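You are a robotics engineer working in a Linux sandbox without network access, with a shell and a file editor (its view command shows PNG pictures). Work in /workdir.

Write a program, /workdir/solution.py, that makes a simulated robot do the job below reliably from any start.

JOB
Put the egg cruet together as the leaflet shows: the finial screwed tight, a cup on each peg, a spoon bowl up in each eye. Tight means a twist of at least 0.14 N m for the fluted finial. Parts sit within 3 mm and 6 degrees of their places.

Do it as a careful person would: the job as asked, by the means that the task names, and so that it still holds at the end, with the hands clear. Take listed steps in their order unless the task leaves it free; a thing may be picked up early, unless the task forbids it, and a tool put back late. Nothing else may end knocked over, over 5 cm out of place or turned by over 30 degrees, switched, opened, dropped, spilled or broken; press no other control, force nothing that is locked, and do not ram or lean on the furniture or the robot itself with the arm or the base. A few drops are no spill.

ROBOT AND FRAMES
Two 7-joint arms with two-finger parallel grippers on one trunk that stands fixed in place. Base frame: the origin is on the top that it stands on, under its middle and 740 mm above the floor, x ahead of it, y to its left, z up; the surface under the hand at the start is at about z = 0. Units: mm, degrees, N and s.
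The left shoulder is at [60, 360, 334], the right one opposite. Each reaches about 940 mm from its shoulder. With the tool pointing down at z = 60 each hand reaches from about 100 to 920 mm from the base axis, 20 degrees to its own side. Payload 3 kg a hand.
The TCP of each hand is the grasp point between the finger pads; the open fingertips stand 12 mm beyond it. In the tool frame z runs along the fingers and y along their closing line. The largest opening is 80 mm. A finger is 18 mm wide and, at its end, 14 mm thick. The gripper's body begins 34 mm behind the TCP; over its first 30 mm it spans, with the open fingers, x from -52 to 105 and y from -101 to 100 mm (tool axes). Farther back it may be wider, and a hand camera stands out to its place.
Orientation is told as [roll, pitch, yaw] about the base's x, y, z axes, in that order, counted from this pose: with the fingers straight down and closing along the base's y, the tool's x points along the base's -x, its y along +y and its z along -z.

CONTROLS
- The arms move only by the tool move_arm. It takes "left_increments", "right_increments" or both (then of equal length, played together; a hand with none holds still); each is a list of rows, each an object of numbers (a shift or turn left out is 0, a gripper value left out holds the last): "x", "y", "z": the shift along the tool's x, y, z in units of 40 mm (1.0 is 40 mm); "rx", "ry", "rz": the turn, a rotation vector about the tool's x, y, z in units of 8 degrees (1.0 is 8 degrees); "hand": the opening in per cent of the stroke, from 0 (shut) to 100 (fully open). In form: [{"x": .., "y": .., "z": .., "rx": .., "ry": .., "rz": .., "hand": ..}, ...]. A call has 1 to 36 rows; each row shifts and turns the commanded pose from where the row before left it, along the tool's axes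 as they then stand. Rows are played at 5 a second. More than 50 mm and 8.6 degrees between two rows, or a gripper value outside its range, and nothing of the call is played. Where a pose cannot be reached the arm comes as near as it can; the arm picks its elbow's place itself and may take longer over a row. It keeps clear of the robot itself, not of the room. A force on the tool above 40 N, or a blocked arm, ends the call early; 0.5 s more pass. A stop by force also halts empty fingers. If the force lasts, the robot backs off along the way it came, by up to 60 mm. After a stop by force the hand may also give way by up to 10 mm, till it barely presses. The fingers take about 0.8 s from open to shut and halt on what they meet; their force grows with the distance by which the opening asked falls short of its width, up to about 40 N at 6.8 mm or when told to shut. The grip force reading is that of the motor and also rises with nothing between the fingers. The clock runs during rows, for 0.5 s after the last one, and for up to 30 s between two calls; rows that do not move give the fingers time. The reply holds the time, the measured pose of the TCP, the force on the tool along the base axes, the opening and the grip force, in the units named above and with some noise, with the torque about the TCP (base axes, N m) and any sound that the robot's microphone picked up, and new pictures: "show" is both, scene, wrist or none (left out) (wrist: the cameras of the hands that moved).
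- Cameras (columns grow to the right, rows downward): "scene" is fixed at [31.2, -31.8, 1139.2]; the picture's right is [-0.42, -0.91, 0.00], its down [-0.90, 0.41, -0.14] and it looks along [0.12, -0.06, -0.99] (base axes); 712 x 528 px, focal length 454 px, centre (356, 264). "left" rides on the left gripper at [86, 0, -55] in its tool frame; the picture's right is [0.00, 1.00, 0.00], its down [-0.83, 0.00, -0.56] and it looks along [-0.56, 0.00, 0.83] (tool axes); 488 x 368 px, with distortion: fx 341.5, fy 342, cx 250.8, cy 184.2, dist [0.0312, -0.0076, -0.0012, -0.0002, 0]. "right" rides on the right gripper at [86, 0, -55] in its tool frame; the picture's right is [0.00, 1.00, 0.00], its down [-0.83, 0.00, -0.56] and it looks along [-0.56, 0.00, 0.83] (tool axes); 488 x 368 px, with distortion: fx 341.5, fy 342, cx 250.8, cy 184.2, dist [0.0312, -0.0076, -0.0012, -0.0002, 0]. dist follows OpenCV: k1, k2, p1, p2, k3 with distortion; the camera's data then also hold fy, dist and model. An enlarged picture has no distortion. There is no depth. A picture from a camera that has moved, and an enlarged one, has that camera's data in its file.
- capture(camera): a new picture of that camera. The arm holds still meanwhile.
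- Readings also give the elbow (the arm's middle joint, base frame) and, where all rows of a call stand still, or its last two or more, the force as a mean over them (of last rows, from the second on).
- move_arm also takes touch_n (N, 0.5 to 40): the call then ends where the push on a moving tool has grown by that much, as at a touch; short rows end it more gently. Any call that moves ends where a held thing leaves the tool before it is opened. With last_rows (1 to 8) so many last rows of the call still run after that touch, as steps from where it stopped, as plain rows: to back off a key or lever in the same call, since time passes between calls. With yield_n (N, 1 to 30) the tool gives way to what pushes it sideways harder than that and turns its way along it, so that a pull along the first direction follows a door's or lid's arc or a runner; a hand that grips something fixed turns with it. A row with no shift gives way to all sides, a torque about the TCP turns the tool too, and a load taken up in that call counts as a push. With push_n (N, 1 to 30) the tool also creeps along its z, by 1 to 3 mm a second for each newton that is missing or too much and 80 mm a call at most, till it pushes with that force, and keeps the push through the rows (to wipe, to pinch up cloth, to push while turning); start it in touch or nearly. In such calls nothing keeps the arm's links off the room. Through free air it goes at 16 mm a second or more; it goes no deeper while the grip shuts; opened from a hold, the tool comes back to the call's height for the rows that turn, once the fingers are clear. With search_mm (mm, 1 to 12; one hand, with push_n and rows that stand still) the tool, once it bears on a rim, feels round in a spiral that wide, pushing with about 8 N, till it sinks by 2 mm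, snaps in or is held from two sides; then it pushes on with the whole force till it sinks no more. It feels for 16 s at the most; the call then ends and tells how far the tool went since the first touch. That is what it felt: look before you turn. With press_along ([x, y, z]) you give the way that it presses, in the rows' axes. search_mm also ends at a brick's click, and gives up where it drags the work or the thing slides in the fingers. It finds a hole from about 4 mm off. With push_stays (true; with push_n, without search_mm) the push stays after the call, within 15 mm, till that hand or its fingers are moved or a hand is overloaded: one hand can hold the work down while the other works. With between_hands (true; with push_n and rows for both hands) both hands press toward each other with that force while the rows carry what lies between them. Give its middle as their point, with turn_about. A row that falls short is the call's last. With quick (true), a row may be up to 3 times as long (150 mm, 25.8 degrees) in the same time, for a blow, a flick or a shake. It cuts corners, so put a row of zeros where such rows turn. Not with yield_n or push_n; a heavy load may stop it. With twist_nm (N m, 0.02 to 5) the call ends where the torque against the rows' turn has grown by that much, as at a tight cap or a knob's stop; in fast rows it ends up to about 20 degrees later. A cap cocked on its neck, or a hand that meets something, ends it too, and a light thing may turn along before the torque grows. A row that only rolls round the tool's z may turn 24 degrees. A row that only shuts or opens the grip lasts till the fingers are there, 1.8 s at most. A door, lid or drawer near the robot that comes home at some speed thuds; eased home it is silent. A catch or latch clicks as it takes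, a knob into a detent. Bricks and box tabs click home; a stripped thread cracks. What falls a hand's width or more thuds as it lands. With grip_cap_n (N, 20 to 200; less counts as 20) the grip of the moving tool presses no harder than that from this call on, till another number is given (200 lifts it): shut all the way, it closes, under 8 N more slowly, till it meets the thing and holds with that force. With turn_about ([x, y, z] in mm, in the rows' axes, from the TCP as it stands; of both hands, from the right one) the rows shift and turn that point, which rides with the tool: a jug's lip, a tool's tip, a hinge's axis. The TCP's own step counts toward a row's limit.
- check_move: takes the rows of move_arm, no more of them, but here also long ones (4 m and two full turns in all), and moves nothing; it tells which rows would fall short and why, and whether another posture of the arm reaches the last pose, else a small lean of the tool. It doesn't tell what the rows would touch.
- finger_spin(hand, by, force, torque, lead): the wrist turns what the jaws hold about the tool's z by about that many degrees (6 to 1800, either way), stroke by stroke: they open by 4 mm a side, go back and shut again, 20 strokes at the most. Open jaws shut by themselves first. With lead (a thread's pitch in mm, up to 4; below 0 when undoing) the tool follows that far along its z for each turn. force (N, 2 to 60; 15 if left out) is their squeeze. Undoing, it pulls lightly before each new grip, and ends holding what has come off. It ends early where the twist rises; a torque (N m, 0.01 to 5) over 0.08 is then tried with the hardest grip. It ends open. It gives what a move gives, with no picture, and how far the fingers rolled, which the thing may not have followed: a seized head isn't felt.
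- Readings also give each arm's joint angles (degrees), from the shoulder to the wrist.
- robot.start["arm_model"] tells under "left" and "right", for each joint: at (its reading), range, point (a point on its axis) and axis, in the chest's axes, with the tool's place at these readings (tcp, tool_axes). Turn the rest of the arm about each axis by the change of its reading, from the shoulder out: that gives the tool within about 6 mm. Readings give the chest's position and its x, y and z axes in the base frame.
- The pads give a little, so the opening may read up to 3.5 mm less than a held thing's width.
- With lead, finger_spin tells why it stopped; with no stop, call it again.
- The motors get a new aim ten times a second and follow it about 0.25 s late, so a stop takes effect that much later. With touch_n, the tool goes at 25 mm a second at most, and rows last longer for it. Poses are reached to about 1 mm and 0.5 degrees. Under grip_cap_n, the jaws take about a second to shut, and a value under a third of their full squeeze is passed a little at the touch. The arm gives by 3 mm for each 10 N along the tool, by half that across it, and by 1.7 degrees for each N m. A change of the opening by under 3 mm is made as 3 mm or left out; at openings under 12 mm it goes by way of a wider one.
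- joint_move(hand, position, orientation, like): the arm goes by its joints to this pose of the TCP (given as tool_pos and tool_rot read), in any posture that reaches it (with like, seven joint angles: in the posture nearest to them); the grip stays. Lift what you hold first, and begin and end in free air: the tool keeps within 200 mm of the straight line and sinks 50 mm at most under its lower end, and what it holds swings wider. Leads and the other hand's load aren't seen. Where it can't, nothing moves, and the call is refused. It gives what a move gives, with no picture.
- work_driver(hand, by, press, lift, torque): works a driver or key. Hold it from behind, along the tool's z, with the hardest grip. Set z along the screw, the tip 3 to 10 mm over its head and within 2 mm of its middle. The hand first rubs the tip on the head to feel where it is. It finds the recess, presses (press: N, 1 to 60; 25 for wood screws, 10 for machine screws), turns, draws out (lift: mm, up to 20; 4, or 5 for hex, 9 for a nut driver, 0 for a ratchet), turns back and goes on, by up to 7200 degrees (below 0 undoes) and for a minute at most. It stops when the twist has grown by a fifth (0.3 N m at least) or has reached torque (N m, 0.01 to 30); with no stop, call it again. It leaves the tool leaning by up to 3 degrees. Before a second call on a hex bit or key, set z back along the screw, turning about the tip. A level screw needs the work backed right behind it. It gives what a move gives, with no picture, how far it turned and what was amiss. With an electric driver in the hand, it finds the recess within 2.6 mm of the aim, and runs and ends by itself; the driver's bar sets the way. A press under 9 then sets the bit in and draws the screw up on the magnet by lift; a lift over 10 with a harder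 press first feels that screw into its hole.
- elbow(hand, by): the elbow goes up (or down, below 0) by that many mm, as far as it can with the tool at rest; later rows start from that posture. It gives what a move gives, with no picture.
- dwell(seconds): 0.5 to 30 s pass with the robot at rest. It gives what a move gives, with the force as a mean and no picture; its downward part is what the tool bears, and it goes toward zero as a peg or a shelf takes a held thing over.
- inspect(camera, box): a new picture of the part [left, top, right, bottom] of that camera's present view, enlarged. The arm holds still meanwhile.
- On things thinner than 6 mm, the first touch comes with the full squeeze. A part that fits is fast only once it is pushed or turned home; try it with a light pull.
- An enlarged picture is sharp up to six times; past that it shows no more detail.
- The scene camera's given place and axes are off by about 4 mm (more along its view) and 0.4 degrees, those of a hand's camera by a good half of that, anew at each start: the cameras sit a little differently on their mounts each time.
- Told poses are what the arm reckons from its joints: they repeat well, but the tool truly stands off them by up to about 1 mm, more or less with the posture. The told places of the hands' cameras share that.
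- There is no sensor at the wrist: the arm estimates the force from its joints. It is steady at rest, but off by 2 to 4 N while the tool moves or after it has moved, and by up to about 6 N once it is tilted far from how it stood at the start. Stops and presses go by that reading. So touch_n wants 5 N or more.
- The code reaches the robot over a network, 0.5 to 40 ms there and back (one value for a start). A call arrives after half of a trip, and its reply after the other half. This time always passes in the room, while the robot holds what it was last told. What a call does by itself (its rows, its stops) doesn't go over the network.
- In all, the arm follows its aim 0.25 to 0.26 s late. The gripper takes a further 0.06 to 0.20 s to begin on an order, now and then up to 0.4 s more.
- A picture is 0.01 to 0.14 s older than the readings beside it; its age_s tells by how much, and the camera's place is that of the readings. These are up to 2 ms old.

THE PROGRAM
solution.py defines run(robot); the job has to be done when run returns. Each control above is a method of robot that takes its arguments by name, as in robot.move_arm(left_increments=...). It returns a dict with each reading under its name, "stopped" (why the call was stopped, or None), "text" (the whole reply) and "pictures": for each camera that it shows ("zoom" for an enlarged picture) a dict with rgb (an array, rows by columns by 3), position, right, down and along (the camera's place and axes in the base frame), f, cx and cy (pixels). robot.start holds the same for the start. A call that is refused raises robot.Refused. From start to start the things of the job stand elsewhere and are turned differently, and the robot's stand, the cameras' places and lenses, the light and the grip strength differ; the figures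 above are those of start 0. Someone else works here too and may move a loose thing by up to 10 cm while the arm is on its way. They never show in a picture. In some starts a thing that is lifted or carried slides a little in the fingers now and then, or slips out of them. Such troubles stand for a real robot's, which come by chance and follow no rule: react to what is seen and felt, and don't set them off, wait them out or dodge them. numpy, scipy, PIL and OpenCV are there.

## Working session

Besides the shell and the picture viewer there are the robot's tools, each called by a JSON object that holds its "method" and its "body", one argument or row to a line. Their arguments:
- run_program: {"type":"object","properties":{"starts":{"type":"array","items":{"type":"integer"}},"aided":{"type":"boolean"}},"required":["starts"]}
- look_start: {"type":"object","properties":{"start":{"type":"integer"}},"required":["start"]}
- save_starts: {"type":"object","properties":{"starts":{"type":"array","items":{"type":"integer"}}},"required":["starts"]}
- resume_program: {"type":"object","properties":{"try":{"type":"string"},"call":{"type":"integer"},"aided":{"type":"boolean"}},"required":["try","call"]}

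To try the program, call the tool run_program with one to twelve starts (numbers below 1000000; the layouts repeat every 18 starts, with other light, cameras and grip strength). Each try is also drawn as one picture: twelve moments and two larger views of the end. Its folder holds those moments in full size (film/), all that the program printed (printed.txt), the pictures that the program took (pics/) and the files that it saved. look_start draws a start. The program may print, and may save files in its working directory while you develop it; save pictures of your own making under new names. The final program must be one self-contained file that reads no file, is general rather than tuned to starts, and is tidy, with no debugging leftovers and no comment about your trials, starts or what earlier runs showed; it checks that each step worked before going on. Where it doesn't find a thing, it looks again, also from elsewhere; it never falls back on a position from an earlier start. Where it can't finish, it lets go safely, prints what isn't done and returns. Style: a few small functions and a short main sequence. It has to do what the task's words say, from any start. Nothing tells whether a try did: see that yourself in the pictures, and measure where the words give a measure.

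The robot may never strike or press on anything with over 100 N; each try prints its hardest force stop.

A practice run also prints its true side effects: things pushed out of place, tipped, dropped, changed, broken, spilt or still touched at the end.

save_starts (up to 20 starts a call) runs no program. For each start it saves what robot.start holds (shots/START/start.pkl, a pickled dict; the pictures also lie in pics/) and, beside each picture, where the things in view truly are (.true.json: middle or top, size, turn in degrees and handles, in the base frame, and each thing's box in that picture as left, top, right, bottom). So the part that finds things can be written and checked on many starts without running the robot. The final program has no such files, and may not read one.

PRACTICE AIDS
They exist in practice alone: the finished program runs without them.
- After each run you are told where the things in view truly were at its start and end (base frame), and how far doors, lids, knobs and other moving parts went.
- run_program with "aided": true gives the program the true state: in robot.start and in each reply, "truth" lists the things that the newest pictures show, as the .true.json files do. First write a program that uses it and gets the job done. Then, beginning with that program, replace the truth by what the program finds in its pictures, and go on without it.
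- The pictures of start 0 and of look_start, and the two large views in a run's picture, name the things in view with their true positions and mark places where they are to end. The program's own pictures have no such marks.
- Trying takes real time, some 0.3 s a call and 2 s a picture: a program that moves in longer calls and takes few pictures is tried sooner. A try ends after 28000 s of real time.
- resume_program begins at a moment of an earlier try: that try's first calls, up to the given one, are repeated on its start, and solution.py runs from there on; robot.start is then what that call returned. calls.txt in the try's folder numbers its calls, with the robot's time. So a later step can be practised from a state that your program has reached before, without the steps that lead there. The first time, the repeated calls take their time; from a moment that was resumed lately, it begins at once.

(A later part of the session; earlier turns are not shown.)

{"method": "run_program", "body": {
  "starts": [264,265,266,267]
}}

```text
start 264: the program ran to its end; ended at 2075 s after 1140 calls; force stops 0; side effects: none; picture: runs/054_start264/film.png
truly, at the start (base frame, mm): spoon rest middle [450.0, 40.0, 24.0], turned -90.0 degrees; cream column middle [373.0, 87.0, 29.0], turned -164.0 degrees; spoon carrier middle [482.0, -304.0, 17.0], turned 16.0 degrees; black collar middle [196.0, 264.0, 7.0], turned 125.0 degrees; plated egg cup middle [257.0, 73.0, 36.0], turned -150.0 degrees; egg spoon middle [254.0, -365.0, 65.0], turned -90.0 degrees; plated egg cup middle [98.0, 77.0, 27.0], turned -82.0 degrees; egg spoon middle [254.0, -415.0, 65.0], turned -90.0 degrees; plated egg cup middle [324.0, 169.0, 36.0], turned 140.0 degrees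; egg spoon middle [254.0, -465.0, 65.0], turned -90.0 degrees; plated egg cup middle [379.0, 248.0, 36.0], turned -128.0 degrees; egg spoon middle [314.0, -366.0, 65.0], turned -90.0 degrees; plated egg cup middle [457.0, 146.0, 36.0], turned -5.0 degrees; egg spoon middle [314.0, -415.0, 65.0], turned -90.0 degrees; plated egg cup middle [552.0, 206.0, 19.0], turned 70.0 degrees; egg spoon middle [314.0, -465.0, 65.0], turned -90.0 degrees
truly, at the end (base frame, mm): spoon rest middle [355.0, -124.0, 40.0], turned -165.0 degrees; cream column middle [355.0, -124.0, 75.0], turned 150.0 degrees; spoon carrier middle [355.0, -124.0, 103.0], turned 30.0 degrees; black collar middle [355.0, -124.0, 118.0], turned 30.0 degrees; plated egg cup middle [284.0, 36.0, 28.0], turned 96.0 degrees; egg spoon middle [257.0, -371.0, 65.0], turned -90.0 degrees; plated egg cup middle [421.0, -161.0, 52.0], turned -109.0 degrees; egg spoon middle [258.0, -420.0, 65.0], turned -90.0 degrees; plated egg cup middle [420.0, -85.0, 52.0], turned 142.0 degrees; egg spoon middle [258.0, -472.0, 65.0], turned -90.0 degrees; plated egg cup middle [376.0, 244.0, 36.0], turned -127.0 degrees; egg spoon middle [317.0, -371.0, 65.0], turned -90.0 degrees; plated egg cup middle [353.0, -48.0, 52.0], turned -30.0 degrees; egg spoon middle [318.0, -421.0, 65.0], turned -90.0 degrees; plated egg cup middle [459.0, -256.0, 28.0], turned 1.0 degrees; egg spoon middle [318.0, -471.0, 65.0], turned -90.0 degrees
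Trying anew: test: lay it down
Trying anew: test: lay it down
Trying anew: test: lay it down
Trying anew: test: lay it down
Trying anew: test: lay it down
Trying anew: the finial is not where it was seen
Trying anew: test: lay it down
Trying anew: test: lay it down
Trying anew: the cup is not where it was seen
Trying anew: the cup is not in the fingers (opening 35.3 mm)
Trying anew: the cup is not seen in its place
Trying anew: the cup is not seen in its place
Trying anew: the cup is not seen in its place
Trying anew: the cup is not seen in its place
Trying anew: the cup is not seen in its place
Trying anew: the cup is not seen in its place
Trying anew: the cup is not seen in its place
Giving up: the cup is not seen in its place. Not done: placing the cups, placing the spoons.

start 265: the program ran to its end; ended at 1949 s after 983 calls; force stops 0; side effects: none; picture: runs/054_start265/film.png
truly, at the start (base frame, mm): spoon rest middle [450.0, 140.0, 24.0], turned -90.0 degrees; cream column middle [328.0, 162.0, 29.0], turned 162.0 degrees; spoon carrier middle [463.0, -214.0, 17.0], turned 31.0 degrees; black collar middle [286.0, 371.0, 16.0], turned -107.0 degrees; plated egg cup middle [172.0, 95.0, 27.0], turned -56.0 degrees; egg spoon middle [254.0, -265.0, 65.0], turned -90.0 degrees; egg spoon middle [254.0, -315.0, 65.0], turned -90.0 degrees; plated egg cup middle [333.0, 248.0, 36.0], turned -72.0 degrees; egg spoon middle [254.0, -365.0, 65.0], turned -90.0 degrees; plated egg cup middle [428.0, 379.0, 36.0], turned 168.0 degrees; egg spoon middle [314.0, -266.0, 65.0], turned -90.0 degrees; plated egg cup middle [406.0, 239.0, 36.0], turned -171.0 degrees; egg spoon middle [314.0, -315.0, 65.0], turned -90.0 degrees; plated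 egg cup middle [576.0, 400.0, 19.0], turned -48.0 degrees; egg spoon middle [314.0, -365.0, 65.0], turned -90.0 degrees; fluted finial middle [381.0, -178.0, 22.0], turned 63.0 degrees
truly, at the end (base frame, mm): spoon rest middle [354.0, -20.0, 40.0], turned 164.0 degrees; cream column middle [355.0, -19.0, 75.0], turned -30.0 degrees; spoon carrier middle [355.0, -20.0, 103.0], turned 90.0 degrees; black collar middle [355.0, -20.0, 118.0], turned 0.0 degrees; plated egg cup middle [289.0, -58.0, 52.0], turned 59.0 degrees; egg spoon middle [254.0, -265.0, 65.0], turned -90.0 degrees; plated egg cup middle [289.0, 19.0, 52.0], turned -86.0 degrees; egg spoon middle [254.0, -315.0, 65.0], turned -90.0 degrees; plated egg cup middle [420.0, -58.0, 52.0], turned -132.0 degrees; egg spoon middle [254.0, -365.0, 65.0], turned -90.0 degrees; plated egg cup middle [421.0, 17.0, 52.0], turned 169.0 degrees; egg spoon middle [314.0, -266.0, 65.0], turned -90.0 degrees; plated egg cup middle [355.0, -96.0, 52.0], turned 145.0 degrees; egg spoon middle [314.0, -315.0, 65.0], turned -90.0 degrees; plated egg cup middle [356.0, 55.0, 52.0], turned 63.0 degrees; egg spoon middle [314.0, -365.0, 65.0], turned -90.0 degrees
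Trying anew: test: lay it down
Trying anew: test: lay it down
Trying anew: the column is not where it was seen
Trying anew: the carrier is not in the fingers (opening 0.0 mm)
Trying anew: test: lay it down
Trying anew: test: lay it down
Trying anew: test: lay it down
Trying anew: test: lay it down
Trying anew: test: lay it down
Giving up: a place for a spoon is still empty. Not done: placing the spoons.

start 266: the program ran to its end; ended at 1720 s after 920 calls; force stops 0; side effects: none; picture: runs/054_start266/film.png
truly, at the start (base frame, mm): spoon rest middle [450.0, 40.0, 24.0], turned -90.0 degrees; cream column middle [488.0, -143.0, 29.0], turned 33.0 degrees; spoon carrier middle [414.0, -337.0, 17.0], turned -172.0 degrees; black collar middle [184.0, 228.0, 9.0], turned 12.0 degrees; plated egg cup middle [234.0, 29.0, 36.0], turned 107.0 degrees; egg spoon middle [254.0, -365.0, 65.0], turned -90.0 degrees; plated egg cup middle [156.0, 169.0, 27.0], turned 48.0 degrees; egg spoon middle [254.0, -415.0, 65.0], turned -90.0 degrees; plated egg cup middle [332.0, 138.0, 36.0], turned 118.0 degrees; egg spoon middle [254.0, -465.0, 65.0], turned -90.0 degrees; plated egg cup middle [343.0, 269.0, 36.0], turned 25.0 degrees; egg spoon middle [314.0, -366.0, 65.0], turned -90.0 degrees; plated egg cup middle [470.0, 134.0, 36.0], turned -5.0 degrees; egg spoon middle [314.0, -415.0, 65.0], turned -90.0 degrees; plated egg cup middle [445.0, 198.0, 36.0], turned 11.0 degrees; egg spoon middle [314.0, -465.0, 65.0], turned -90.0 degrees
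truly, at the end (base frame, mm): spoon rest middle [355.0, -120.0, 40.0], turned 20.0 degrees; cream column middle [355.0, -120.0, 75.0], turned -164.0 degrees; spoon carrier middle [354.0, -120.0, 103.0], turned 30.0 degrees; plated egg cup middle [290.0, -82.0, 52.0], turned 167.0 degrees; egg spoon middle [254.0, -365.0, 65.0], turned -90.0 degrees; plated egg cup middle [289.0, -158.0, 52.0], turned -86.0 degrees; egg spoon middle [254.0, -415.0, 65.0], turned -90.0 degrees; plated egg cup middle [420.0, -82.0, 52.0], turned 133.0 degrees; egg spoon middle [254.0, -465.0, 65.0], turned -90.0 degrees; plated egg cup middle [421.0, -158.0, 52.0], turned 10.0 degrees; egg spoon middle [314.0, -366.0, 65.0], turned -90.0 degrees; plated egg cup middle [356.0, -196.0, 52.0], turned -30.0 degrees; egg spoon middle [314.0, -415.0, 65.0], turned -90.0 degrees; plated egg cup middle [356.0, -44.0, 52.0], turned 99.0 degrees; egg spoon middle [314.0, -465.0, 65.0], turned -90.0 degrees; fluted finial middle [355.0, -120.0, 146.0], turned -48.0 degrees
Trying anew: test: lay it down
Trying anew: test: lay it down
Trying anew: test: lay it down
Trying anew: test: lay it down
Trying anew: the collar is not in the fingers (opening 0.0 mm)
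Trying anew: test: lay it down
Trying anew: test: lay it down
Trying anew: test: lay it down
Giving up: a place for a spoon is still empty. Not done: placing the spoons.

start 267: the program ran to its end; ended at 1571 s after 856 calls; force stops 0; side effects: none; picture: runs/054_start267/film.png
truly, at the start (base frame, mm): spoon rest middle [450.0, 240.0, 24.0], turned -90.0 degrees; cream column middle [321.0, 215.0, 29.0], turned -36.0 degrees; spoon carrier middle [466.0, -106.0, 17.0], turned -76.0 degrees; plated egg cup middle [258.0, 522.0, 18.0], turned -4.0 degrees; egg spoon middle [254.0, -165.0, 65.0], turned -90.0 degrees; plated egg cup middle [231.0, 312.0, 36.0], turned 177.0 degrees; egg spoon middle [254.0, -215.0, 65.0], turned -90.0 degrees; plated egg cup middle [318.0, 306.0, 36.0], turned -93.0 degrees; egg spoon middle [254.0, -265.0, 65.0], turned -90.0 degrees; plated egg cup middle [497.0, 525.0, 19.0], turned 90.0 degrees; egg spoon middle [314.0, -166.0, 65.0], turned -90.0 degrees; plated egg cup middle [426.0, 317.0, 36.0], turned -163.0 degrees; egg spoon middle [314.0, -215.0, 65.0], turned -90.0 degrees; plated egg cup middle [471.0, 408.0, 36.0], turned -177.0 degrees; egg spoon middle [314.0, -265.0, 65.0], turned -90.0 degrees; fluted finial middle [373.0, -112.0, 22.0], turned 18.0 degrees
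truly, at the end (base frame, mm): spoon rest middle [355.0, 80.0, 40.0], turned 71.0 degrees; cream column middle [354.0, 80.0, 75.0], turned 15.0 degrees; spoon carrier middle [355.0, 80.0, 103.0], turned 30.0 degrees; black collar middle [355.0, 80.0, 118.0], turned -67.0 degrees; plated egg cup middle [422.0, 42.0, 52.0], turned 45.0 degrees; egg spoon middle [254.0, -165.0, 65.0], turned -90.0 degrees; plated egg cup middle [289.0, 118.0, 52.0], turned -1.0 degrees; egg spoon middle [254.0, -215.0, 65.0], turned -90.0 degrees; plated egg cup middle [355.0, 156.0, 52.0], turned -18.0 degrees; egg spoon middle [254.0, -265.0, 65.0], turned -90.0 degrees; plated egg cup middle [355.0, 5.0, 52.0], turned 135.0 degrees; egg spoon middle [314.0, -166.0, 65.0], turned -90.0 degrees; plated egg cup middle [290.0, 42.0, 52.0], turned 106.0 degrees; egg spoon middle [314.0, -215.0, 65.0], turned -90.0 degrees; plated egg cup middle [421.0, 117.0, 52.0], turned 169.0 degrees; egg spoon middle [314.0, -265.0, 65.0], turned -90.0 degrees
Trying anew: test: lay it down
Trying anew: test: lay it down
Trying anew: the column is not where it was seen
Trying anew: test: lay it down
Trying anew: the collar is not in the fingers (opening 0.0 mm)
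Trying anew: test: lay it down
Trying anew: test: lay it down
Trying anew: test: lay it down
Trying anew: test: lay it down
Giving up: a place for a spoon is still empty. Not done: placing the spoons.
```

```bash
cd /workdir && grep -vE "usual d|see_held|  sees " runs/054_start264/log.txt | cut -c1-190 | sed -n '18,140p'
```

```text
[93 181s] choose_plan rest [451.  42.  24.] left cost 4.0 | (451 39 45) yaw -90 tilt 51 -> (356 -121 61) yaw -59 tilt 51 cpu 1
[103 194s] take gap 17.4 cpu 0
[103 194s] !! Trying anew: test: lay it down
[115 210s] set_down (455 41 110) yaw -90 tilt 0 cpu 0
[121 218s] drop [('rest', [454.0, 26.0, 37.0])] cpu 0
[122 218s] identify [455.   7.] -> ('rest', [455.1, 7.7, 24.1], 0) cpu 7
[136 249s] choose_plan rest [455.   8.  24.] right cost 4.8 | (453 9 45) yaw 134 tilt 52 -> (356 -117 61) yaw 60 tilt 51 cpu 1
[146 263s] take gap 17.4 cpu 0
[155 280s]   * move_arm row 27 (right hand): changed by as much as was asked;   [356.9, -117.5, 60.8] F [-0.3, 2.5, -1.1] gap 17.4
[155 280s] lower True dz -0.5 cpu 0
[159 284s]   seen_in_seat rest d [-1.4 -0.5 -0.6  0.  -0.   0. ] share 0.47 shown 0.76 ev 44 (354.6 -120.7 24.9) ln 0.0
[175 310s] choose_plan column [374.  88.  29.] left cost 0.8 | (374 86 32) yaw -75 tilt 52 -> (356 -121 79) yaw -59 tilt 51 cpu 1
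[184 322s] take gap 21.1 cpu 0
[184 322s] !! Trying anew: test: lay it down
[195 337s] set_down (434 40 92) yaw -90 tilt 0 cpu 1
[200 344s] drop [('column', [434.0, 40.0, 29.0])] cpu 0
[202 344s] identify [431.  30.] -> ('column', [434.4, 47.7, 20.7], 90) cpu 5
[216 372s] choose_plan column [434.  48.  21.] right cost 0.9 | (434 44 27) yaw 89 tilt -20 -> (358 -113 78) yaw 60 tilt 70 cpu 1
[226 387s] take gap 20.8 cpu 0
[235 403s]   * move_arm row 20 (right hand): changed by as much as was asked;   [358.9, -112.7, 77.9] F [-0.5, 1.7, -1.0] gap 20.8
[235 403s] lower True dz -0.1 cpu 0
[239 407s]   seen_in_seat column d [-1.3  0.1 -0.2  0.1 -0.  -0. ] share 0.60 shown 0.80 ev 30 (354.2 -120.4 55.3) ln 0.1
[254 434s] choose_plan carrier [ 482. -302.   17.] left cost 1.1 | (480 -302 25) yaw -163 tilt 38 -> (356 -120 111) yaw -29 tilt 37 cpu 1
[262 445s] take gap 70.7 cpu 1
[262 445s] !! Trying anew: test: lay it down
[272 465s] set_down (454 40 101) yaw -90 tilt 0 cpu 5
[277 471s] drop [('carrier', [454.0, 37.0, 35.0])] cpu 0
[278 471s] identify [449.  18.] -> ('carrier', [454.3, 25.9, 17.0], 0) cpu 11
[286 491s] choose_plan carrier [454.  26.  17.] left cost 1.6 | (455 25 25) yaw -30 tilt 29 -> (354 -120 111) yaw -89 tilt 29 cpu 1
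[292 500s] take gap 70.7 cpu 1
[301 516s] lower True dz -1.0 cpu 0
[304 519s]   seen_in_seat carrier d [-0.3 -0.7 -0.6 -0.   0.1 -0.4] share 0.66 shown 1.00 ev 280 (354.4 -118.7 94.9) ln 0.1
[314 535s] choose_plan collar [196. 265.   7.] left cost 6.0 | (197 264 16) yaw -15 tilt 45 -> (355 -121 134) yaw -59 tilt 44 cpu 1
[324 550s] take gap 17.1 cpu 0
[324 550s] !! Trying anew: test: lay it down
[336 567s] set_down (445 40 90) yaw -90 tilt 1 cpu 1
[344 574s] drop [('collar', [447.0, 36.0, 21.0])] cpu 0
[345 574s] identify [445.  26.] -> ('collar', [447.0, 28.9, 16.0], 0) cpu 6
[354 591s] choose_plan collar [447.  29.  16.] left cost 0.5 | (448 27 25) yaw -45 tilt 29 -> (355 -120 134) yaw -59 tilt 29 cpu 1
[364 605s] take gap 17.1 cpu 0
[373 615s]   * move_arm row 4 (left hand): changed by as much as was asked;   [355.4, -121.2, 154.1] F [-0.1, 0.2, 1.9] gap 17.1
[374 621s]   * move_arm row 4 (left hand): it sank and bears again, or is held from two sides;   [355.5, -125.9, 127.9] F [0.4, 0.5, 1.7] gap 17.1
[374 621s] lower True dz -7.8 cpu 0
[378 626s]   seen_in_seat collar d [ 2.4 -1.9  0.1  0.   0.1 -0. ] share 0.39 shown 1.00 ev 6 (354.4 -122.3 111.6) ln 0.1
[382 632s]   seen_in_seat collar d [ 2.9 -2.4 -0.   0.2 -0.1 -0.3] share 0.73 shown 1.00 ev 54 (354.2 -123.0 111.5) ln 0.2
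[393 652s] choose_plan finial [ 384. -334.   22.] left cost 0.3 | (384 -332 28) yaw -126 tilt -20 -> (361 -121 154) yaw -14 tilt 69 cpu 0
[403 666s] take gap 24.8 cpu 1
[403 666s] !! Trying anew: test: lay it down
[413 681s] set_down (445 -296 91) yaw 0 tilt 0 cpu 1
[424 702s] choose_plan finial [ 439. -296.   25.] left cost 0.1 | (437 -295 31) yaw 2 tilt -11 -> (359 -122 155) yaw -29 tilt 59 cpu 0
[426 703s] drop [('finial', [439.0, -296.0, 25.0])] cpu 0
[426 703s] !! Trying anew: the finial is not where it was seen
[434 718s] identify [ 427. -297.] -> ('finial', [439.9, -295.8, 21.7], 90) cpu 8
[448 752s] choose_plan finial [ 440. -296.   22.] right cost 2.2 | (438 -295 27) yaw 2 tilt -9 -> (358 -115 154) yaw 45 tilt 79 cpu 1
[456 764s] take gap 24.8 cpu 1
[465 779s]   * move_arm row 4 (right hand): changed by as much as was asked;   [361.7, -112.5, 158.1] F [0.2, 2.5, -2.1] gap 24.8
[466 788s]   * move_arm row 4 (right hand): it sank and bears again, or is held from two sides;   [360.1, -118.5, 154.1] F [-0.2, 2.0, -0.7] gap 24.8
[466 788s] lower True dz 0.7 cpu 0
[470 793s]   seen_in_seat finial d [-0.4  0.8  0.  -0.  -0.   2.3] share 0.29 shown 0.34 ev -2 (354.0 -119.0 132.5) ln 0.0
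[475 802s]   seen_in_seat finial d [ 0.8 -0.8  0.1  0.  -0.1 -0.7] share 0.19 shown 1.00 ev -23 (356.0 -119.3 132.6) ln 0.1
[480 810s]   seen_in_seat finial d [-4.1 -2.2  0.1 -0.1  0.1  3.7] share 0.67 shown 1.00 ev 47 (353.6 -123.7 132.6) ln 0.1
[514 1003s]   * finger_spin the twist at the wrist rose to the torque asked for  [357.6, -119.2, 146.8] F [0.9, 0.9, 0.3] gap 40.0
[521 1015s]   finial_gap finial d [-0.  -0.  -2.1  0.  -0.  -0. ] share 0.12 shown 1.00 ev -35 (354.9 -119.3 126.9) ln 0.0
[521 1015s]   finial_gap carrier d [-0.  -0.4 -0.1  0.   0.  -8.8] share 0.20 shown 0.74 ev -96 (354.5 -119.1 95.4) ln 0.0
[521 1015s] finial_gap 1.4 cpu 1
[521 1015s] tighten done cpu 2
[539 1052s] choose_plan cup [552. 206.  19.] left cost 0.4 | (574 205 28) yaw 177 tilt -24 -> (360 -40 76) yaw 30 tilt 60 cpu 1
[547 1063s] take gap 43.1 cpu 0
[547 1063s] !! Trying anew: test: lay it down
[558 1079s] set_down (467 -254 112) yaw 172 tilt 1 cpu 1
[563 1084s] drop [('cup', [452.0, -256.0, 36.0])] cpu 0
[564 1084s] identify [ 434. -258.] -> ('cup', [459.4, -254.1, 28.4], 81) cpu 8
[573 1106s] choose_plan cup [256.  69.  36.] left cost 0.2 | (256 66 60) yaw -75 tilt 45 -> (421 -82 76) yaw -29 tilt 44 cpu 3
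[582 1118s] take gap 41.5 cpu 0
[582 1118s] !! Trying anew: test: lay it down
[594 1136s] set_down (268 37 118) yaw -169 tilt 0 cpu 1
[608 1168s] choose_plan cup [252.  37.  39.] right cost 0.4 | (266 37 61) yaw 180 tilt 14 -> (358 -40 78) yaw 45 tilt 59 cpu 3
[610 1170s] drop [('cup', [252.0, 37.0, 39.0])] cpu 0
[610 1170s] !! Trying anew: the cup is not where it was seen
[618 1183s] identify [243.  32.] -> ('cup', [267.1, 35.3, 28.5], 84) cpu 8
[632 1219s] choose_plan cup [267.  35.  28.] left cost 2.3 | (289 36 35) yaw -177 tilt -3 -> (358 -40 75) yaw 45 tilt 79 cpu 5
[642 1232s]   * move_arm row 4 (left hand): the held thing left the tool;   [290.7, 35.7, 61.7] F [-0.5, 0.6, -0.9] gap 35.3
[642 1232s] !! Trying anew: the cup is not in the fingers (opening 35.3 mm)
[645 1237s] drop [('cup', [269.0, 36.0, 54.0])] cpu 0
[650 1246s] identify [262.  31.] -> ('cup', [284.7, 37.3, 28.4], 83) cpu 8
[665 1293s] choose_plan cup [455. 143.  36.] right cost 0.2 | (455 144 60) yaw 74 tilt 37 -> (355 -42 76) yaw 45 tilt 37 cpu 6
[675 1307s] take gap 42.2 cpu 0
[684 1319s]   * move_arm row 4 (right hand): changed by as much as was asked;   [356.5, -42.2, 89.8] F [0.2, 0.8, 0.6] gap 42.2
[685 1337s] lower True dz -2.1 cpu 0
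[689 1342s]   seen_in_seat cup d [-1.9  0.4 -0.1 -0.  -0.1  0. ] share 0.25 shown 1.00 ev -33 (352.9 -45.4 25.4) ln 0.1
[693 1351s]   seen_in_seat cup d [-4.  -1.4 -0.7  0.  -0.1 -0. ] share 0.70 shown 1.00 ev 156 (352.7 -48.1 24.8) ln 0.1
[708 1382s] choose_plan cup [322. 165.  36.] left cost 0.1 | (324 164 60) yaw -30 tilt 45 -> (421 -82 76) yaw -29 tilt 44 cpu 3
[718 1395s] take gap 42.5 cpu 0
[726 1408s] lower True dz -1.1 cpu 0
[730 1413s]   seen_in_seat cup d [ 1.7 -1.8 -0.6  0.1  0.6  0. ] share 0.90 shown 1.00 ev 180 (420.3 -83.9 24.9) ln 0.6
[747 1455s] choose_plan cup [96. 77. 27.] right cost 1.4 | (98 77 51) yaw 15 tilt 44 -> (422 -156 76) yaw 0 tilt 44 cpu 5
[757 1469s] take gap 42.5 cpu 0
[766 1482s]   * move_arm row 4 (right hand): changed by as much as was asked;   [422.6, -156.8, 89.6] F [1.4, 2.2, 0.8] gap 42.5
[767 1486s]   * move_arm row 4 (right hand): it sank and bears again, or is held from two sides;   [423.2, -158.9, 74.6] F [0.7, 1.6, 2.4] gap 42.2
[767 1486s] lower True dz -1.8 cpu 0
[771 1490s]   seen_in_seat cup d [-0.  -1.8 -0.1  0.1 -0.   0. ] share 0.24 shown 1.00 ev -35 (420.0 -158.3 25.4) ln 0.1
[775 1499s]   seen_in_seat cup d [-0.3 -2.1 -0.2 -0.  -0.  -0.1] share 0.19 shown 1.00 ev -69 (419.7 -158.6 25.3) ln 0.0
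[779 1503s]   seen_in_seat cup d [ 1.8 -2.3 -0.2 -0.1 -0.1  0. ] share 0.19 shown 1.00 ev -70 (421.8 -158.8 25.3) ln 0.1
[783 1510s]   seen_in_seat cup d [-1.1 -1.8 -0.1 -0.1  0.4  0. ] share 0.24 shown 1.00 ev -49 (418.9 -158.3 25.4) ln 0.4
[783 1510s] drop [('cup', [420.0, -157.0, 52.0])] cpu 0
[783 1510s] !! Trying anew: the cup is not seen in its place
[790 1518s] identify [ 405. -162.] -> ('cup', [420.2, -160.9, 52.5], 0) cpu 7
[799 1534s] choose_plan cup [ 420. -161.   52.] right cost 0.2 | (422 -160 76) yaw 0 tilt 45 -> (422 -156 76) yaw 0 tilt 44 cpu 1
[809 1548s] take gap 42.2 cpu 0
[818 1557s] lower True dz -2.0 cpu 0
[822 1562s]   seen_in_seat cup d [ 0.6 -1.9 -0.2  0.1 -0.   0. ] share 0.26 shown 1.00 ev -30 (420.6 -158.4 25.3) ln 0.1
[826 1571s]   seen_in_seat cup d [-1.  -2.1 -0.1 -0.1 -0.  -0. ] share 0.20 shown 1.00 ev -66 (419.0 -158.6 25.4) ln 0.1
[830 1575s]   seen_in_seat cup d [ 1.9 -2.  -0.2  0.  -0.2 -0.1] share 0.20 shown 1.00 ev -65 (421.9 -158.5 25.3) ln 0.2
[834 1582s]   seen_in_seat cup d [-1.3 -1.8  0.1  0.1 -0.2  0. ] share 0.25 shown 1.00 ev -46 (418.7 -158.3 25.6) ln 0.2
[834 1582s] drop [('cup', [420.0, -157.0, 52.0])] cpu 0
[834 1582s] !! Trying anew: the cup is not seen in its place
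[840 1590s] identify [ 405. -161.] -> ('cup', [419.7, -160.8, 52.5], 0) cpu 7
[849 1606s] choose_plan cup [ 420. -161.   52.] right cost 0.2 | (421 -160 76) yaw 0 tilt 45 -> (422 -156 76) yaw 0 tilt 44 cpu 1
[859 1619s] take gap 41.9 cpu 0
[868 1628s]   * move_arm row 4 (right hand): changed by as much as was asked;   [423.3, -156.2, 90.0] F [1.2, 0.9, 0.9] gap 41.9
[869 1633s]   * move_arm row 4 (right hand): it sank and bears again, or is held from two sides;   [424.7, -159.1, 75.3] F [1.1, 0.1, 2.5] gap 41.9
[869 1633s] lower True dz -1.2 cpu 0
[873 1637s]   seen_in_seat cup d [-0.7 -1.8 -0.2  0.1  0.   0. ] share 0.27 shown 1.00 ev -27 (419.3 -158.3 25.3) ln 0.1
```

View /workdir/runs/054_start264/film.png

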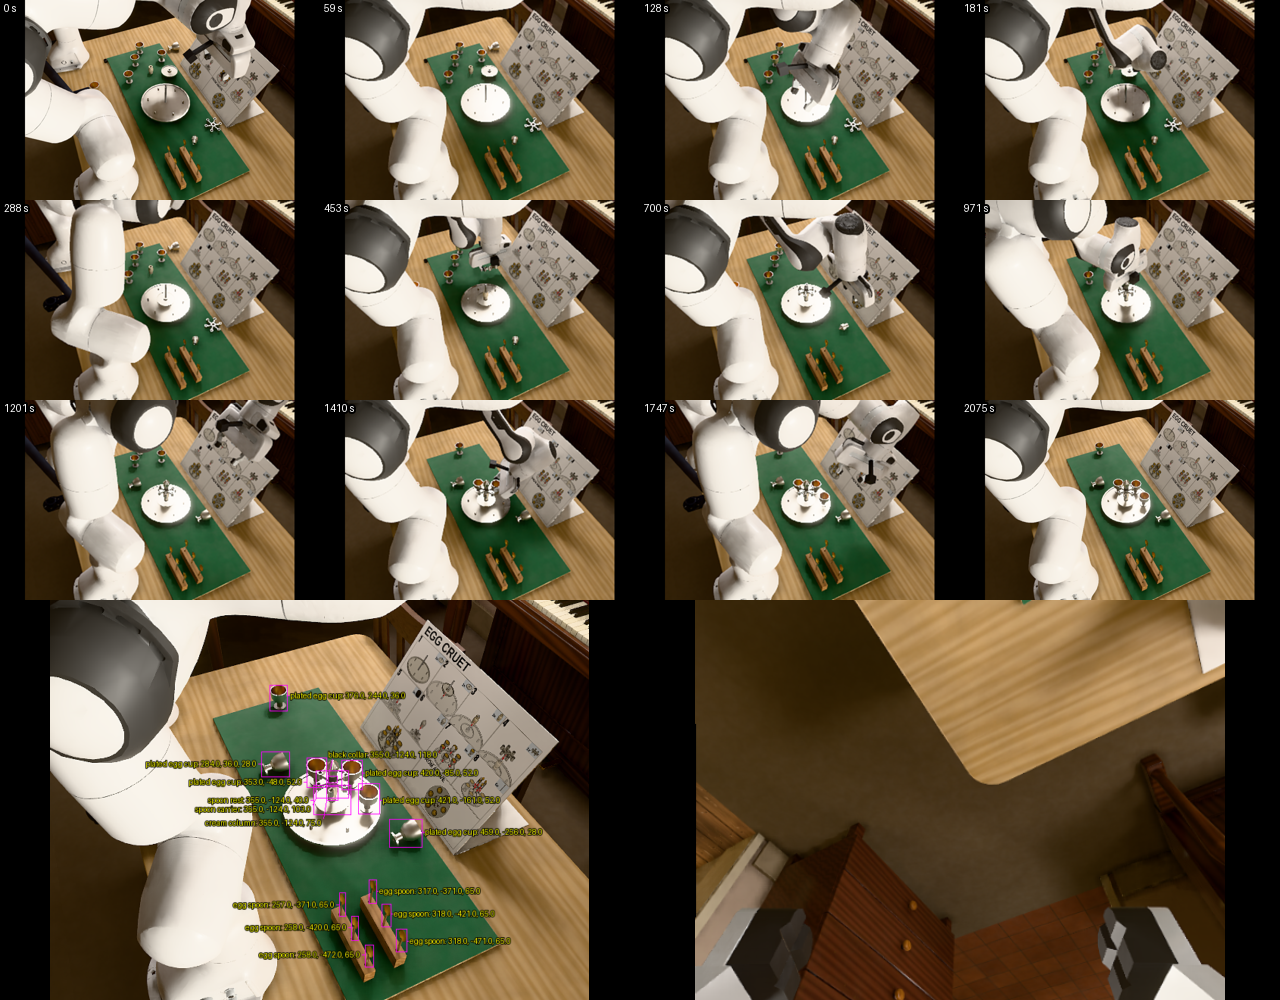

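```bash
cd /workdir && grep -nE "^\[(35[4-9]|36[0-9]|37[0-9]|38[0-2]) " runs/054_start264/log.txt | cut -c1-200; grep calibrate runs/054_start264/log.txt; echo; for d in runs/040_* runs/042_* runs/049_* runs/051_* runs/054_*; do n=$(grep -cE "it sank|search|felt|drag" $d/log.txt); [ $n -gt 0 ] && echo "$d $n" && grep -B2 -E "it sank|search|felt|drag" $d/log.txt | grep -E "\* move" | cut -c1-170 | head -6; done 2>/dev/null | head -90; ls runs/054_start264/o3[5-8]*.png
```

```text
81:[354 591s] choose_plan collar [447.  29.  16.] left cost 0.5 | (448 27 25) yaw -45 tilt 29 -> (355 -120 134) yaw -59 tilt 29 cpu 1
82:[356 592s]   sees collar d [-0.3  0.   0.  -0.  -0.  -0. ] share 0.86 shown 1.00 ev 80 (446.6 28.9 9.0) ln 0.0
83:[364 605s] take gap 17.1 cpu 0
84:[369 609s]   usual d [ 0.1  0.1  0.  -0.  -0.2 -0. ] share 0.83 ev 60
85:[369 609s]   see_held collar d [ 0.2  0.2 -0.  -0.1 -0.3 -0. ] share 0.86 shown 0.77 ev 63 (353.7 -119.2 153.3) ln 0.1
86:[373 615s]   * move_arm row 4 (left hand): changed by as much as was asked;   [355.4, -121.2, 154.1] F [-0.1, 0.2, 1.9] gap 17.1
87:[374 621s]   * move_arm row 4 (left hand): it sank and bears again, or is held from two sides;   [355.5, -125.9, 127.9] F [0.4, 0.5, 1.7] gap 17.1
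88:[374 621s] lower True dz -7.8 cpu 0
89:[378 626s]   seen_in_seat collar d [ 2.4 -1.9  0.1  0.   0.1 -0. ] share 0.39 shown 1.00 ev 6 (354.4 -122.3 111.6) ln 0.1
90:[382 632s]   seen_in_seat collar d [ 2.9 -2.4 -0.   0.2 -0.1 -0.3] share 0.73 shown 1.00 ev 54 (354.2 -123.0 111.5) ln 0.2
[21 38s] calibrate [ 3.1 -0.3  3.4 -0.2  0.1 -0. ] (354.5 -119.8 9.0) ln 0.0 cpu 3
[40 78s] calibrate [ 2.1 -0.9 -3.4  0.1  0.1 -0. ] (355.2 -118.8 9.0) ln 0.0 cpu 3

runs/040_start130 9
[150 278s]   * move_arm row 16 (right hand): changed by as much as was asked;   [356.9, -117.0, 99.6] F [1.0, 2.6, -3.9] gap 19.2
[151 279s]   * move_arm row 3 (right hand): changed by as much as was asked;   [356.8, -116.8, 98.1] F [1.2, 4.2, -2.0] gap 19.2
[152 286s]   * move_arm row 4 (right hand): it sank and bears again, or is held from two sides;   [356.2, -116.4, 97.5] F [1.6, 0.4, -3.2] gap 19.2
[153 287s]   * move_arm row 2 (right hand): changed by as much as was asked;   [356.2, -116.2, 97.2] F [1.1, 1.4, -1.7] gap 19.4
[154 294s]   * move_arm row 4 (right hand): it sank and bears again, or is held from two sides;   [356.2, -115.4, 96.5] F [0.7, 0.4, -1.0] gap 19.4
[155 295s]   * move_arm row 2 (right hand): changed by as much as was asked;   [356.2, -115.4, 96.4] F [-0.3, 1.8, -1.9] gap 19.4
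runs/054_start264 7
[373 615s]   * move_arm row 4 (left hand): changed by as much as was asked;   [355.4, -121.2, 154.1] F [-0.1, 0.2, 1.9] gap 17.1
[374 621s]   * move_arm row 4 (left hand): it sank and bears again, or is held from two sides;   [355.5, -125.9, 127.9] F [0.4, 0.5, 1.7] gap 17.1
[465 779s]   * move_arm row 4 (right hand): changed by as much as was asked;   [361.7, -112.5, 158.1] F [0.2, 2.5, -2.1] gap 24.8
[466 788s]   * move_arm row 4 (right hand): it sank and bears again, or is held from two sides;   [360.1, -118.5, 154.1] F [-0.2, 2.0, -0.7] gap 24.8
[766 1482s]   * move_arm row 4 (right hand): changed by as much as was asked;   [422.6, -156.8, 89.6] F [1.4, 2.2, 0.8] gap 42.5
[767 1486s]   * move_arm row 4 (right hand): it sank and bears again, or is held from two sides;   [423.2, -158.9, 74.6] F [0.7, 1.6, 2.4] gap 42.2
runs/054_start264/o356_sees_collar.png
runs/054_start264/o369_see_held_collar.png
runs/054_start264/o378_seen_in_seat_collar.png
runs/054_start264/o382_seen_in_seat_collar.png
```

```bash
cd /workdir && cat src/e_fit.py src/d_view.py
```

```text
def lattice(spans, steps):
    """All twists on a grid with these half-widths and steps."""
    axes = [np.arange(-np.floor(span / step), np.floor(span / step) + 1) * step for span, step in zip(spans, steps)]
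    return np.stack(np.meshgrid(*axes, indexing="ij"), -1).reshape(-1, 6)


def placed_outline(view, shape, frame, coarseness=1.0):
    points, directions = shape.outline(apply(inverse(frame), view.eye), coarseness)
    return apply(frame, points), directions @ frame[:3, :3].T


def rough_scores(view, shape, frame, pivot, twists, tolerance):
    """The evidence for the outline after each twist about the pivot, give or take the tolerance (mm)."""
    response = view.response(tolerance * view.scale(apply(frame, shape.hull.mean(0))))
    turns, index = np.unique(twists[:, 3:], axis=0, return_inverse=True)
    scores = np.zeros(len(twists))
    for number, rotation in enumerate(turns):
        outline = placed_outline(view, shape, pivot @ twist(np.r_[0, 0, 0, rotation]) @ inverse(pivot) @ frame, 2)
        length, chosen = 2 * shape.spacing * len(outline[0]), np.flatnonzero(index == number)
        points, directions = (column[::1 + len(column) // 250] for column in outline)
        normals = view.normals(points, directions)
        bins = np.round(np.arctan2(normals[:, 1], normals[:, 0]) / np.pi * len(response)).astype(int) % len(response)
        for part in np.array_split(chosen, 1 + len(chosen) // 1000):
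            pixels = view.project(points + (twists[part, :3] @ pivot[:3, :3].T)[:, None])
            pixels = np.clip(pixels + 0.5, 0, view.size - 1).astype(int)
            scores[part] = (response[bins, pixels[..., 1], pixels[..., 0]].mean(1) - CHANCE) * length
    return scores


class Fit:
    """A frame, the share of its outline that is in view, the share of that met by edges, and the evidence in mm."""

    def __init__(self, views, shape, frame, tolerance=0.3):
        met, shown, count = 0.0, 0.0, 1e-6
        for view in views:
            points, directions = placed_outline(view, shape, frame)
            met += view.nearest_edges(points, directions, max(1.0, tolerance * view.scale(points.mean(0))))[2].sum()
            shown, count = shown + view.shows(view.project(points)).sum(), count + len(points)
        self.frame, self.shown, self.share = frame, shown / count, met / max(shown, 1)
        self.evidence = (met - CHANCE * shown) * shape.spacing


def refine_look(views, shape, frame, pivot, slack, start=np.zeros(6), reach=1.0):
    """Fit a twist about the pivot to the edges, held back by its slack (mm, degrees)."""
    current = np.array(start, float)
    relative, stiffness = inverse(pivot) @ frame, 1 / np.square(np.maximum(slack, 1e-3))
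    for round_, shrink in enumerate((1, 1, 0.7, 0.5, 0.35, 0.25, 0.15, 0.15)):
        moved = pivot @ twist(current)
        if round_ in (0, 3):
            outlines = [shape.outline(apply(inverse(moved @ relative), view.eye)) for view in views]
        normal, right = np.diag(stiffness), -stiffness * current
        for view, (points, directions) in zip(views, outlines):
            points, directions = apply(moved @ relative, points), directions @ (moved @ relative)[:3, :3].T
            scale = view.scale(points.mean(0))
            slopes, errors = edge_equations(view, points, directions, moved, max(1.0, reach * shrink * scale))
            trusted = 0.2 / (0.5 + 0.15 * scale) ** 2
            normal, right = normal + trusted * slopes.T @ slopes, right + trusted * slopes.T @ errors
        current = untwist(twist(current) @ twist(np.linalg.solve(normal, right)))
    return Fit(views, shape, pivot @ twist(current) @ relative)


def refine(views, shape, *arguments, **options):
    return max((refine_look(views, look, *arguments, **options) for look in shape.looks), key=lambda f: f.evidence)


def peaks(twists, scores, separation, count):
    """The best twists that differ from each other by more than the separation."""
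    scores, found = scores.copy(), []
    while len(found) < count and scores.max() > -np.inf:
        found.append(twists[scores.argmax()])
        scores[(np.abs(twists - found[-1]) <= separation).all(1)] = -np.inf
    return found


def locate(views, shape, frame, pivot, spans, slack, step=0.8, tries=3):
    """The best fit after a search within the spans (mm, degrees) about the pivot."""
    arms = np.linalg.norm(np.cross(apply(inverse(pivot) @ frame, shape.hull)[:, None], np.eye(3)), axis=2).max(0)
    steps = np.r_[[step] * 3, np.degrees(1.5 * step / arms)]
    twists = lattice(spans, steps)
    scores = sum(rough_scores(view, shape, frame, pivot, twists, 0.7 * step) for view in views)
    starts = peaks(twists, scores, 2.5 * steps, tries)
    return max((refine(views, shape, frame, pivot, slack, start, step) for start in starts), key=lambda f: f.evidence)


def calibrate(views, stand):
    """A hand camera's error on its mount and the stand's frame, from views of the stand from several sides."""
    fits = [locate([view], SHAPES["stand"], stand, stand, (14, 14, 16, 0, 0, 0), (20, 20, 20, 0.5, 0.5, 1), 2.0, 5)
            for view in views]
    fits = [(view, fit.frame) for view, fit in zip(views, fits) if fit.share > 0.4]
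    if len(fits) < 3:
        raise Trouble("the stand was not seen well enough to set up the camera")

    def misfit(x):
        centre = shift(x[6], x[7]) @ stand @ shift(z=60)
        gaps = [untwist(inverse(centre) @ view.told @ twist(x[:6]) @ inverse(view.camera) @ seen @ shift(z=60))[:5]
                for view, seen in fits]
        return np.r_[x / [3, 3, 6, 0.3, 0.3, 0.3, 50, 50], np.ravel(gaps / np.array([0.3, 0.3, 0.6, 0.3, 0.3]))]

    solution = least_squares(misfit, np.zeros(8), loss="soft_l1", f_scale=2).x
    return twist(solution[:6]), shift(*solution[6:]) @ stand

# ---------------------------------------------------------------- pictures

CHANCE = 0.35


class View:
    """An undistorted picture with its camera and the strength of its edges."""

    def __init__(self, picture, mount_error=np.eye(4)):
        axes = Rotation.from_matrix(np.array([picture[k] for k in ("right", "down", "along")]).T).as_matrix()
        self.told = pose(picture["position"], axes)
        self.camera = self.told @ mount_error
        self.focal = np.array([picture["f"], picture.get("fy", picture["f"])])
        self.centre = np.array([picture["cx"], picture["cy"]]) - 0.5
        self.rgb = np.ascontiguousarray(picture["rgb"], np.uint8)
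        self.size = np.array(self.rgb.shape[1::-1])
        if picture.get("dist") is not None:
            lens = np.array([[self.focal[0], 0, self.centre[0]], [0, self.focal[1], self.centre[1]], [0, 0, 1]])
            distortion = np.array(picture["dist"], float)
            maps = cv2.initUndistortRectifyMap(lens, distortion, None, lens, self.size, cv2.CV_32F)
            self.rgb = cv2.remap(self.rgb, *maps, cv2.INTER_LINEAR, borderMode=cv2.BORDER_REPLICATE)
        self.blocked, self.responses = np.zeros(self.rgb.shape[:2], np.uint8), {}
        logs = np.log(cv2.GaussianBlur(self.rgb.astype(np.float32), (0, 0), 0.8) + 20)
        colours = logs @ np.float32([[1 / 3, 1, 0.35], [1 / 3, -1, 0.35], [1 / 3, 0, -0.7]])
        gx, gy = (cv2.Scharr(colours, -1, *axis) / 32 for axis in ((1, 0), (0, 1)))
        self.tensor = np.dstack([(gx * gx).sum(2), 2 * (gx * gy).sum(2), (gy * gy).sum(2)])
        self.noise = max(np.sqrt(np.percentile(self.tensor[..., 0] + self.tensor[..., 2], 30)), 0.003)

    @property
    def eye(self):
        return self.camera[:3, 3]

    def project(self, points):
        local = (points - self.eye) @ self.camera[:3, :3]
        return local[..., :2] / np.maximum(local[..., 2:], 1.0) * self.focal + self.centre

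    def ground(self, pixel, height):
        """Where a pixel's ray meets that height."""
        ray = self.camera[:3, :3] @ [*(pixel - self.centre) / self.focal, 1]
        return self.eye + ray * (height - self.eye[2]) / min(ray[2], -1e-3)

    def scale(self, point):
        """Pixels a millimetre at that point."""
        return self.focal[0] / max((point - self.eye) @ self.camera[:3, 2], 1.0)

    def normals(self, points, directions):
        along = unit(self.project(points + 0.1 * directions) - self.project(points))
        return along[..., ::-1] * [1, -1]

    def shows(self, pixels):
        within = ((pixels >= 7) & (pixels <= self.size - 8)).all(-1)
        column, row = np.moveaxis(np.clip(pixels, 0, self.size - 1).astype(int), -1, 0)
        return within & (self.blocked[row, column] == 0)

    def block(self, points, grow=0):
        """Disregard what lies behind the convex hull of these points."""
        points = points[(points - self.eye) @ self.camera[:3, 2] > 10]
        if len(points):
            corners = cv2.convexHull(np.clip(self.project(points), -5000, 5000).astype(np.int32))
            cv2.fillConvexPoly(self.blocked, corners, 1)
            cv2.polylines(self.blocked, [corners], True, 1, 1 + 2 * int(grow))

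    def busiest(self, window, contrast):
        """The pixel, well inside the picture, round which the most edges run in all directions, and how many do."""
        energy, free = self.tensor[..., 0] + self.tensor[..., 2], cv2.dilate(self.blocked, np.ones((7, 7))) == 0
        sharp = self.tensor * ((energy > contrast ** 2) * free / (energy + 1e-9))[..., None]
        xx, xy, yy = np.moveaxis(cv2.GaussianBlur(sharp, (0, 0), window), -1, 0)
        least = np.pad(((xx + yy - np.hypot(xx - yy, xy)) * free)[25:-25, 25:-25], 25)
        return np.array(np.unravel_index(least.argmax(), least.shape)[::-1]), least.max()

    def strength(self, pixels, normals):
        """How far the contrast across the normals exceeds that along them, in units of the noise."""
        grid = pixels.astype(np.float32)
        xx, xy, yy = np.moveaxis(cv2.remap(self.tensor, grid[..., 0], grid[..., 1], cv2.INTER_LINEAR), -1, 0)
        across = np.maximum(xx * normals[..., 0] ** 2 + xy * normals[..., 0] * normals[..., 1]
                            + yy * normals[..., 1] ** 2, 0)
        return np.maximum(np.sqrt(across) - 1.5 * np.sqrt(np.maximum(xx + yy - across, 0)), 0) / self.noise

    def response(self, tolerance):
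        """For twelve directions of the normal, a map of the trust in an edge within that many pixels."""
        radius = int(np.clip(round(tolerance), 1, 12))
        if radius not in self.responses:
            grid = np.dstack(np.meshgrid(np.arange(self.size[0]), np.arange(self.size[1])))
            disc = cv2.getStructuringElement(cv2.MORPH_ELLIPSE, (2 * radius - 1,) * 2)
            maps = [trust(self.strength(grid, np.array([np.cos(a), np.sin(a)]))) for a in np.arange(12) * np.pi / 12]
            maps = np.array([cv2.GaussianBlur(cv2.dilate(m, disc), (0, 0), 0.5 * radius) for m in maps], np.float32)
            maps[:, ~self.shows(grid)] = CHANCE
            self.responses[radius] = maps
        return self.responses[radius]

    def nearest_edges(self, points, directions, reach):
        """For each model point: its normal, the pixels to the likeliest edge along it, and that edge's weight."""
        pixels, normals = self.project(points), self.normals(points, directions)
        step = max(0.5, reach / 8)
        offsets = np.arange(-12 * step - 2 * step, 12 * step + 2.5 * step, step)
        profile = self.strength(pixels[:, None] + offsets[:, None] * normals[:, None], normals[:, None])
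        before, middle, after = profile[:, :-2], profile[:, 1:-1], profile[:, 2:]
        distance = offsets[1:-1] + step * (before - after) / np.minimum(2 * (before - 2 * middle + after), -1e-6)
        weight = (middle > before) * (middle >= after) * trust(middle) * np.exp(-0.5 * (distance / reach) ** 2)
        best = np.arange(len(points)), weight.argmax(1)
        return normals, np.clip(distance[best], -3 * reach, 3 * reach), weight[best] * self.shows(pixels)


def trust(strength):
    return strength ** 2 / (strength ** 2 + 9)


def edge_equations(view, points, directions, frame, reach):
    """Weighted pixel errors of an outline, and how a small twist of the frame about its origin changes them."""
    normals, errors, weights = view.nearest_edges(points, directions, reach)
    local, pixels = apply(inverse(frame), points), view.project(points)
    moved = [view.project(apply(frame @ twist(0.01 * axis), local)) for axis in np.eye(6)]
    slopes = np.array([((m - pixels) * normals).sum(1) / 0.01 for m in moved]).T
    return slopes * np.sqrt(weights)[:, None], errors * np.sqrt(weights)
```

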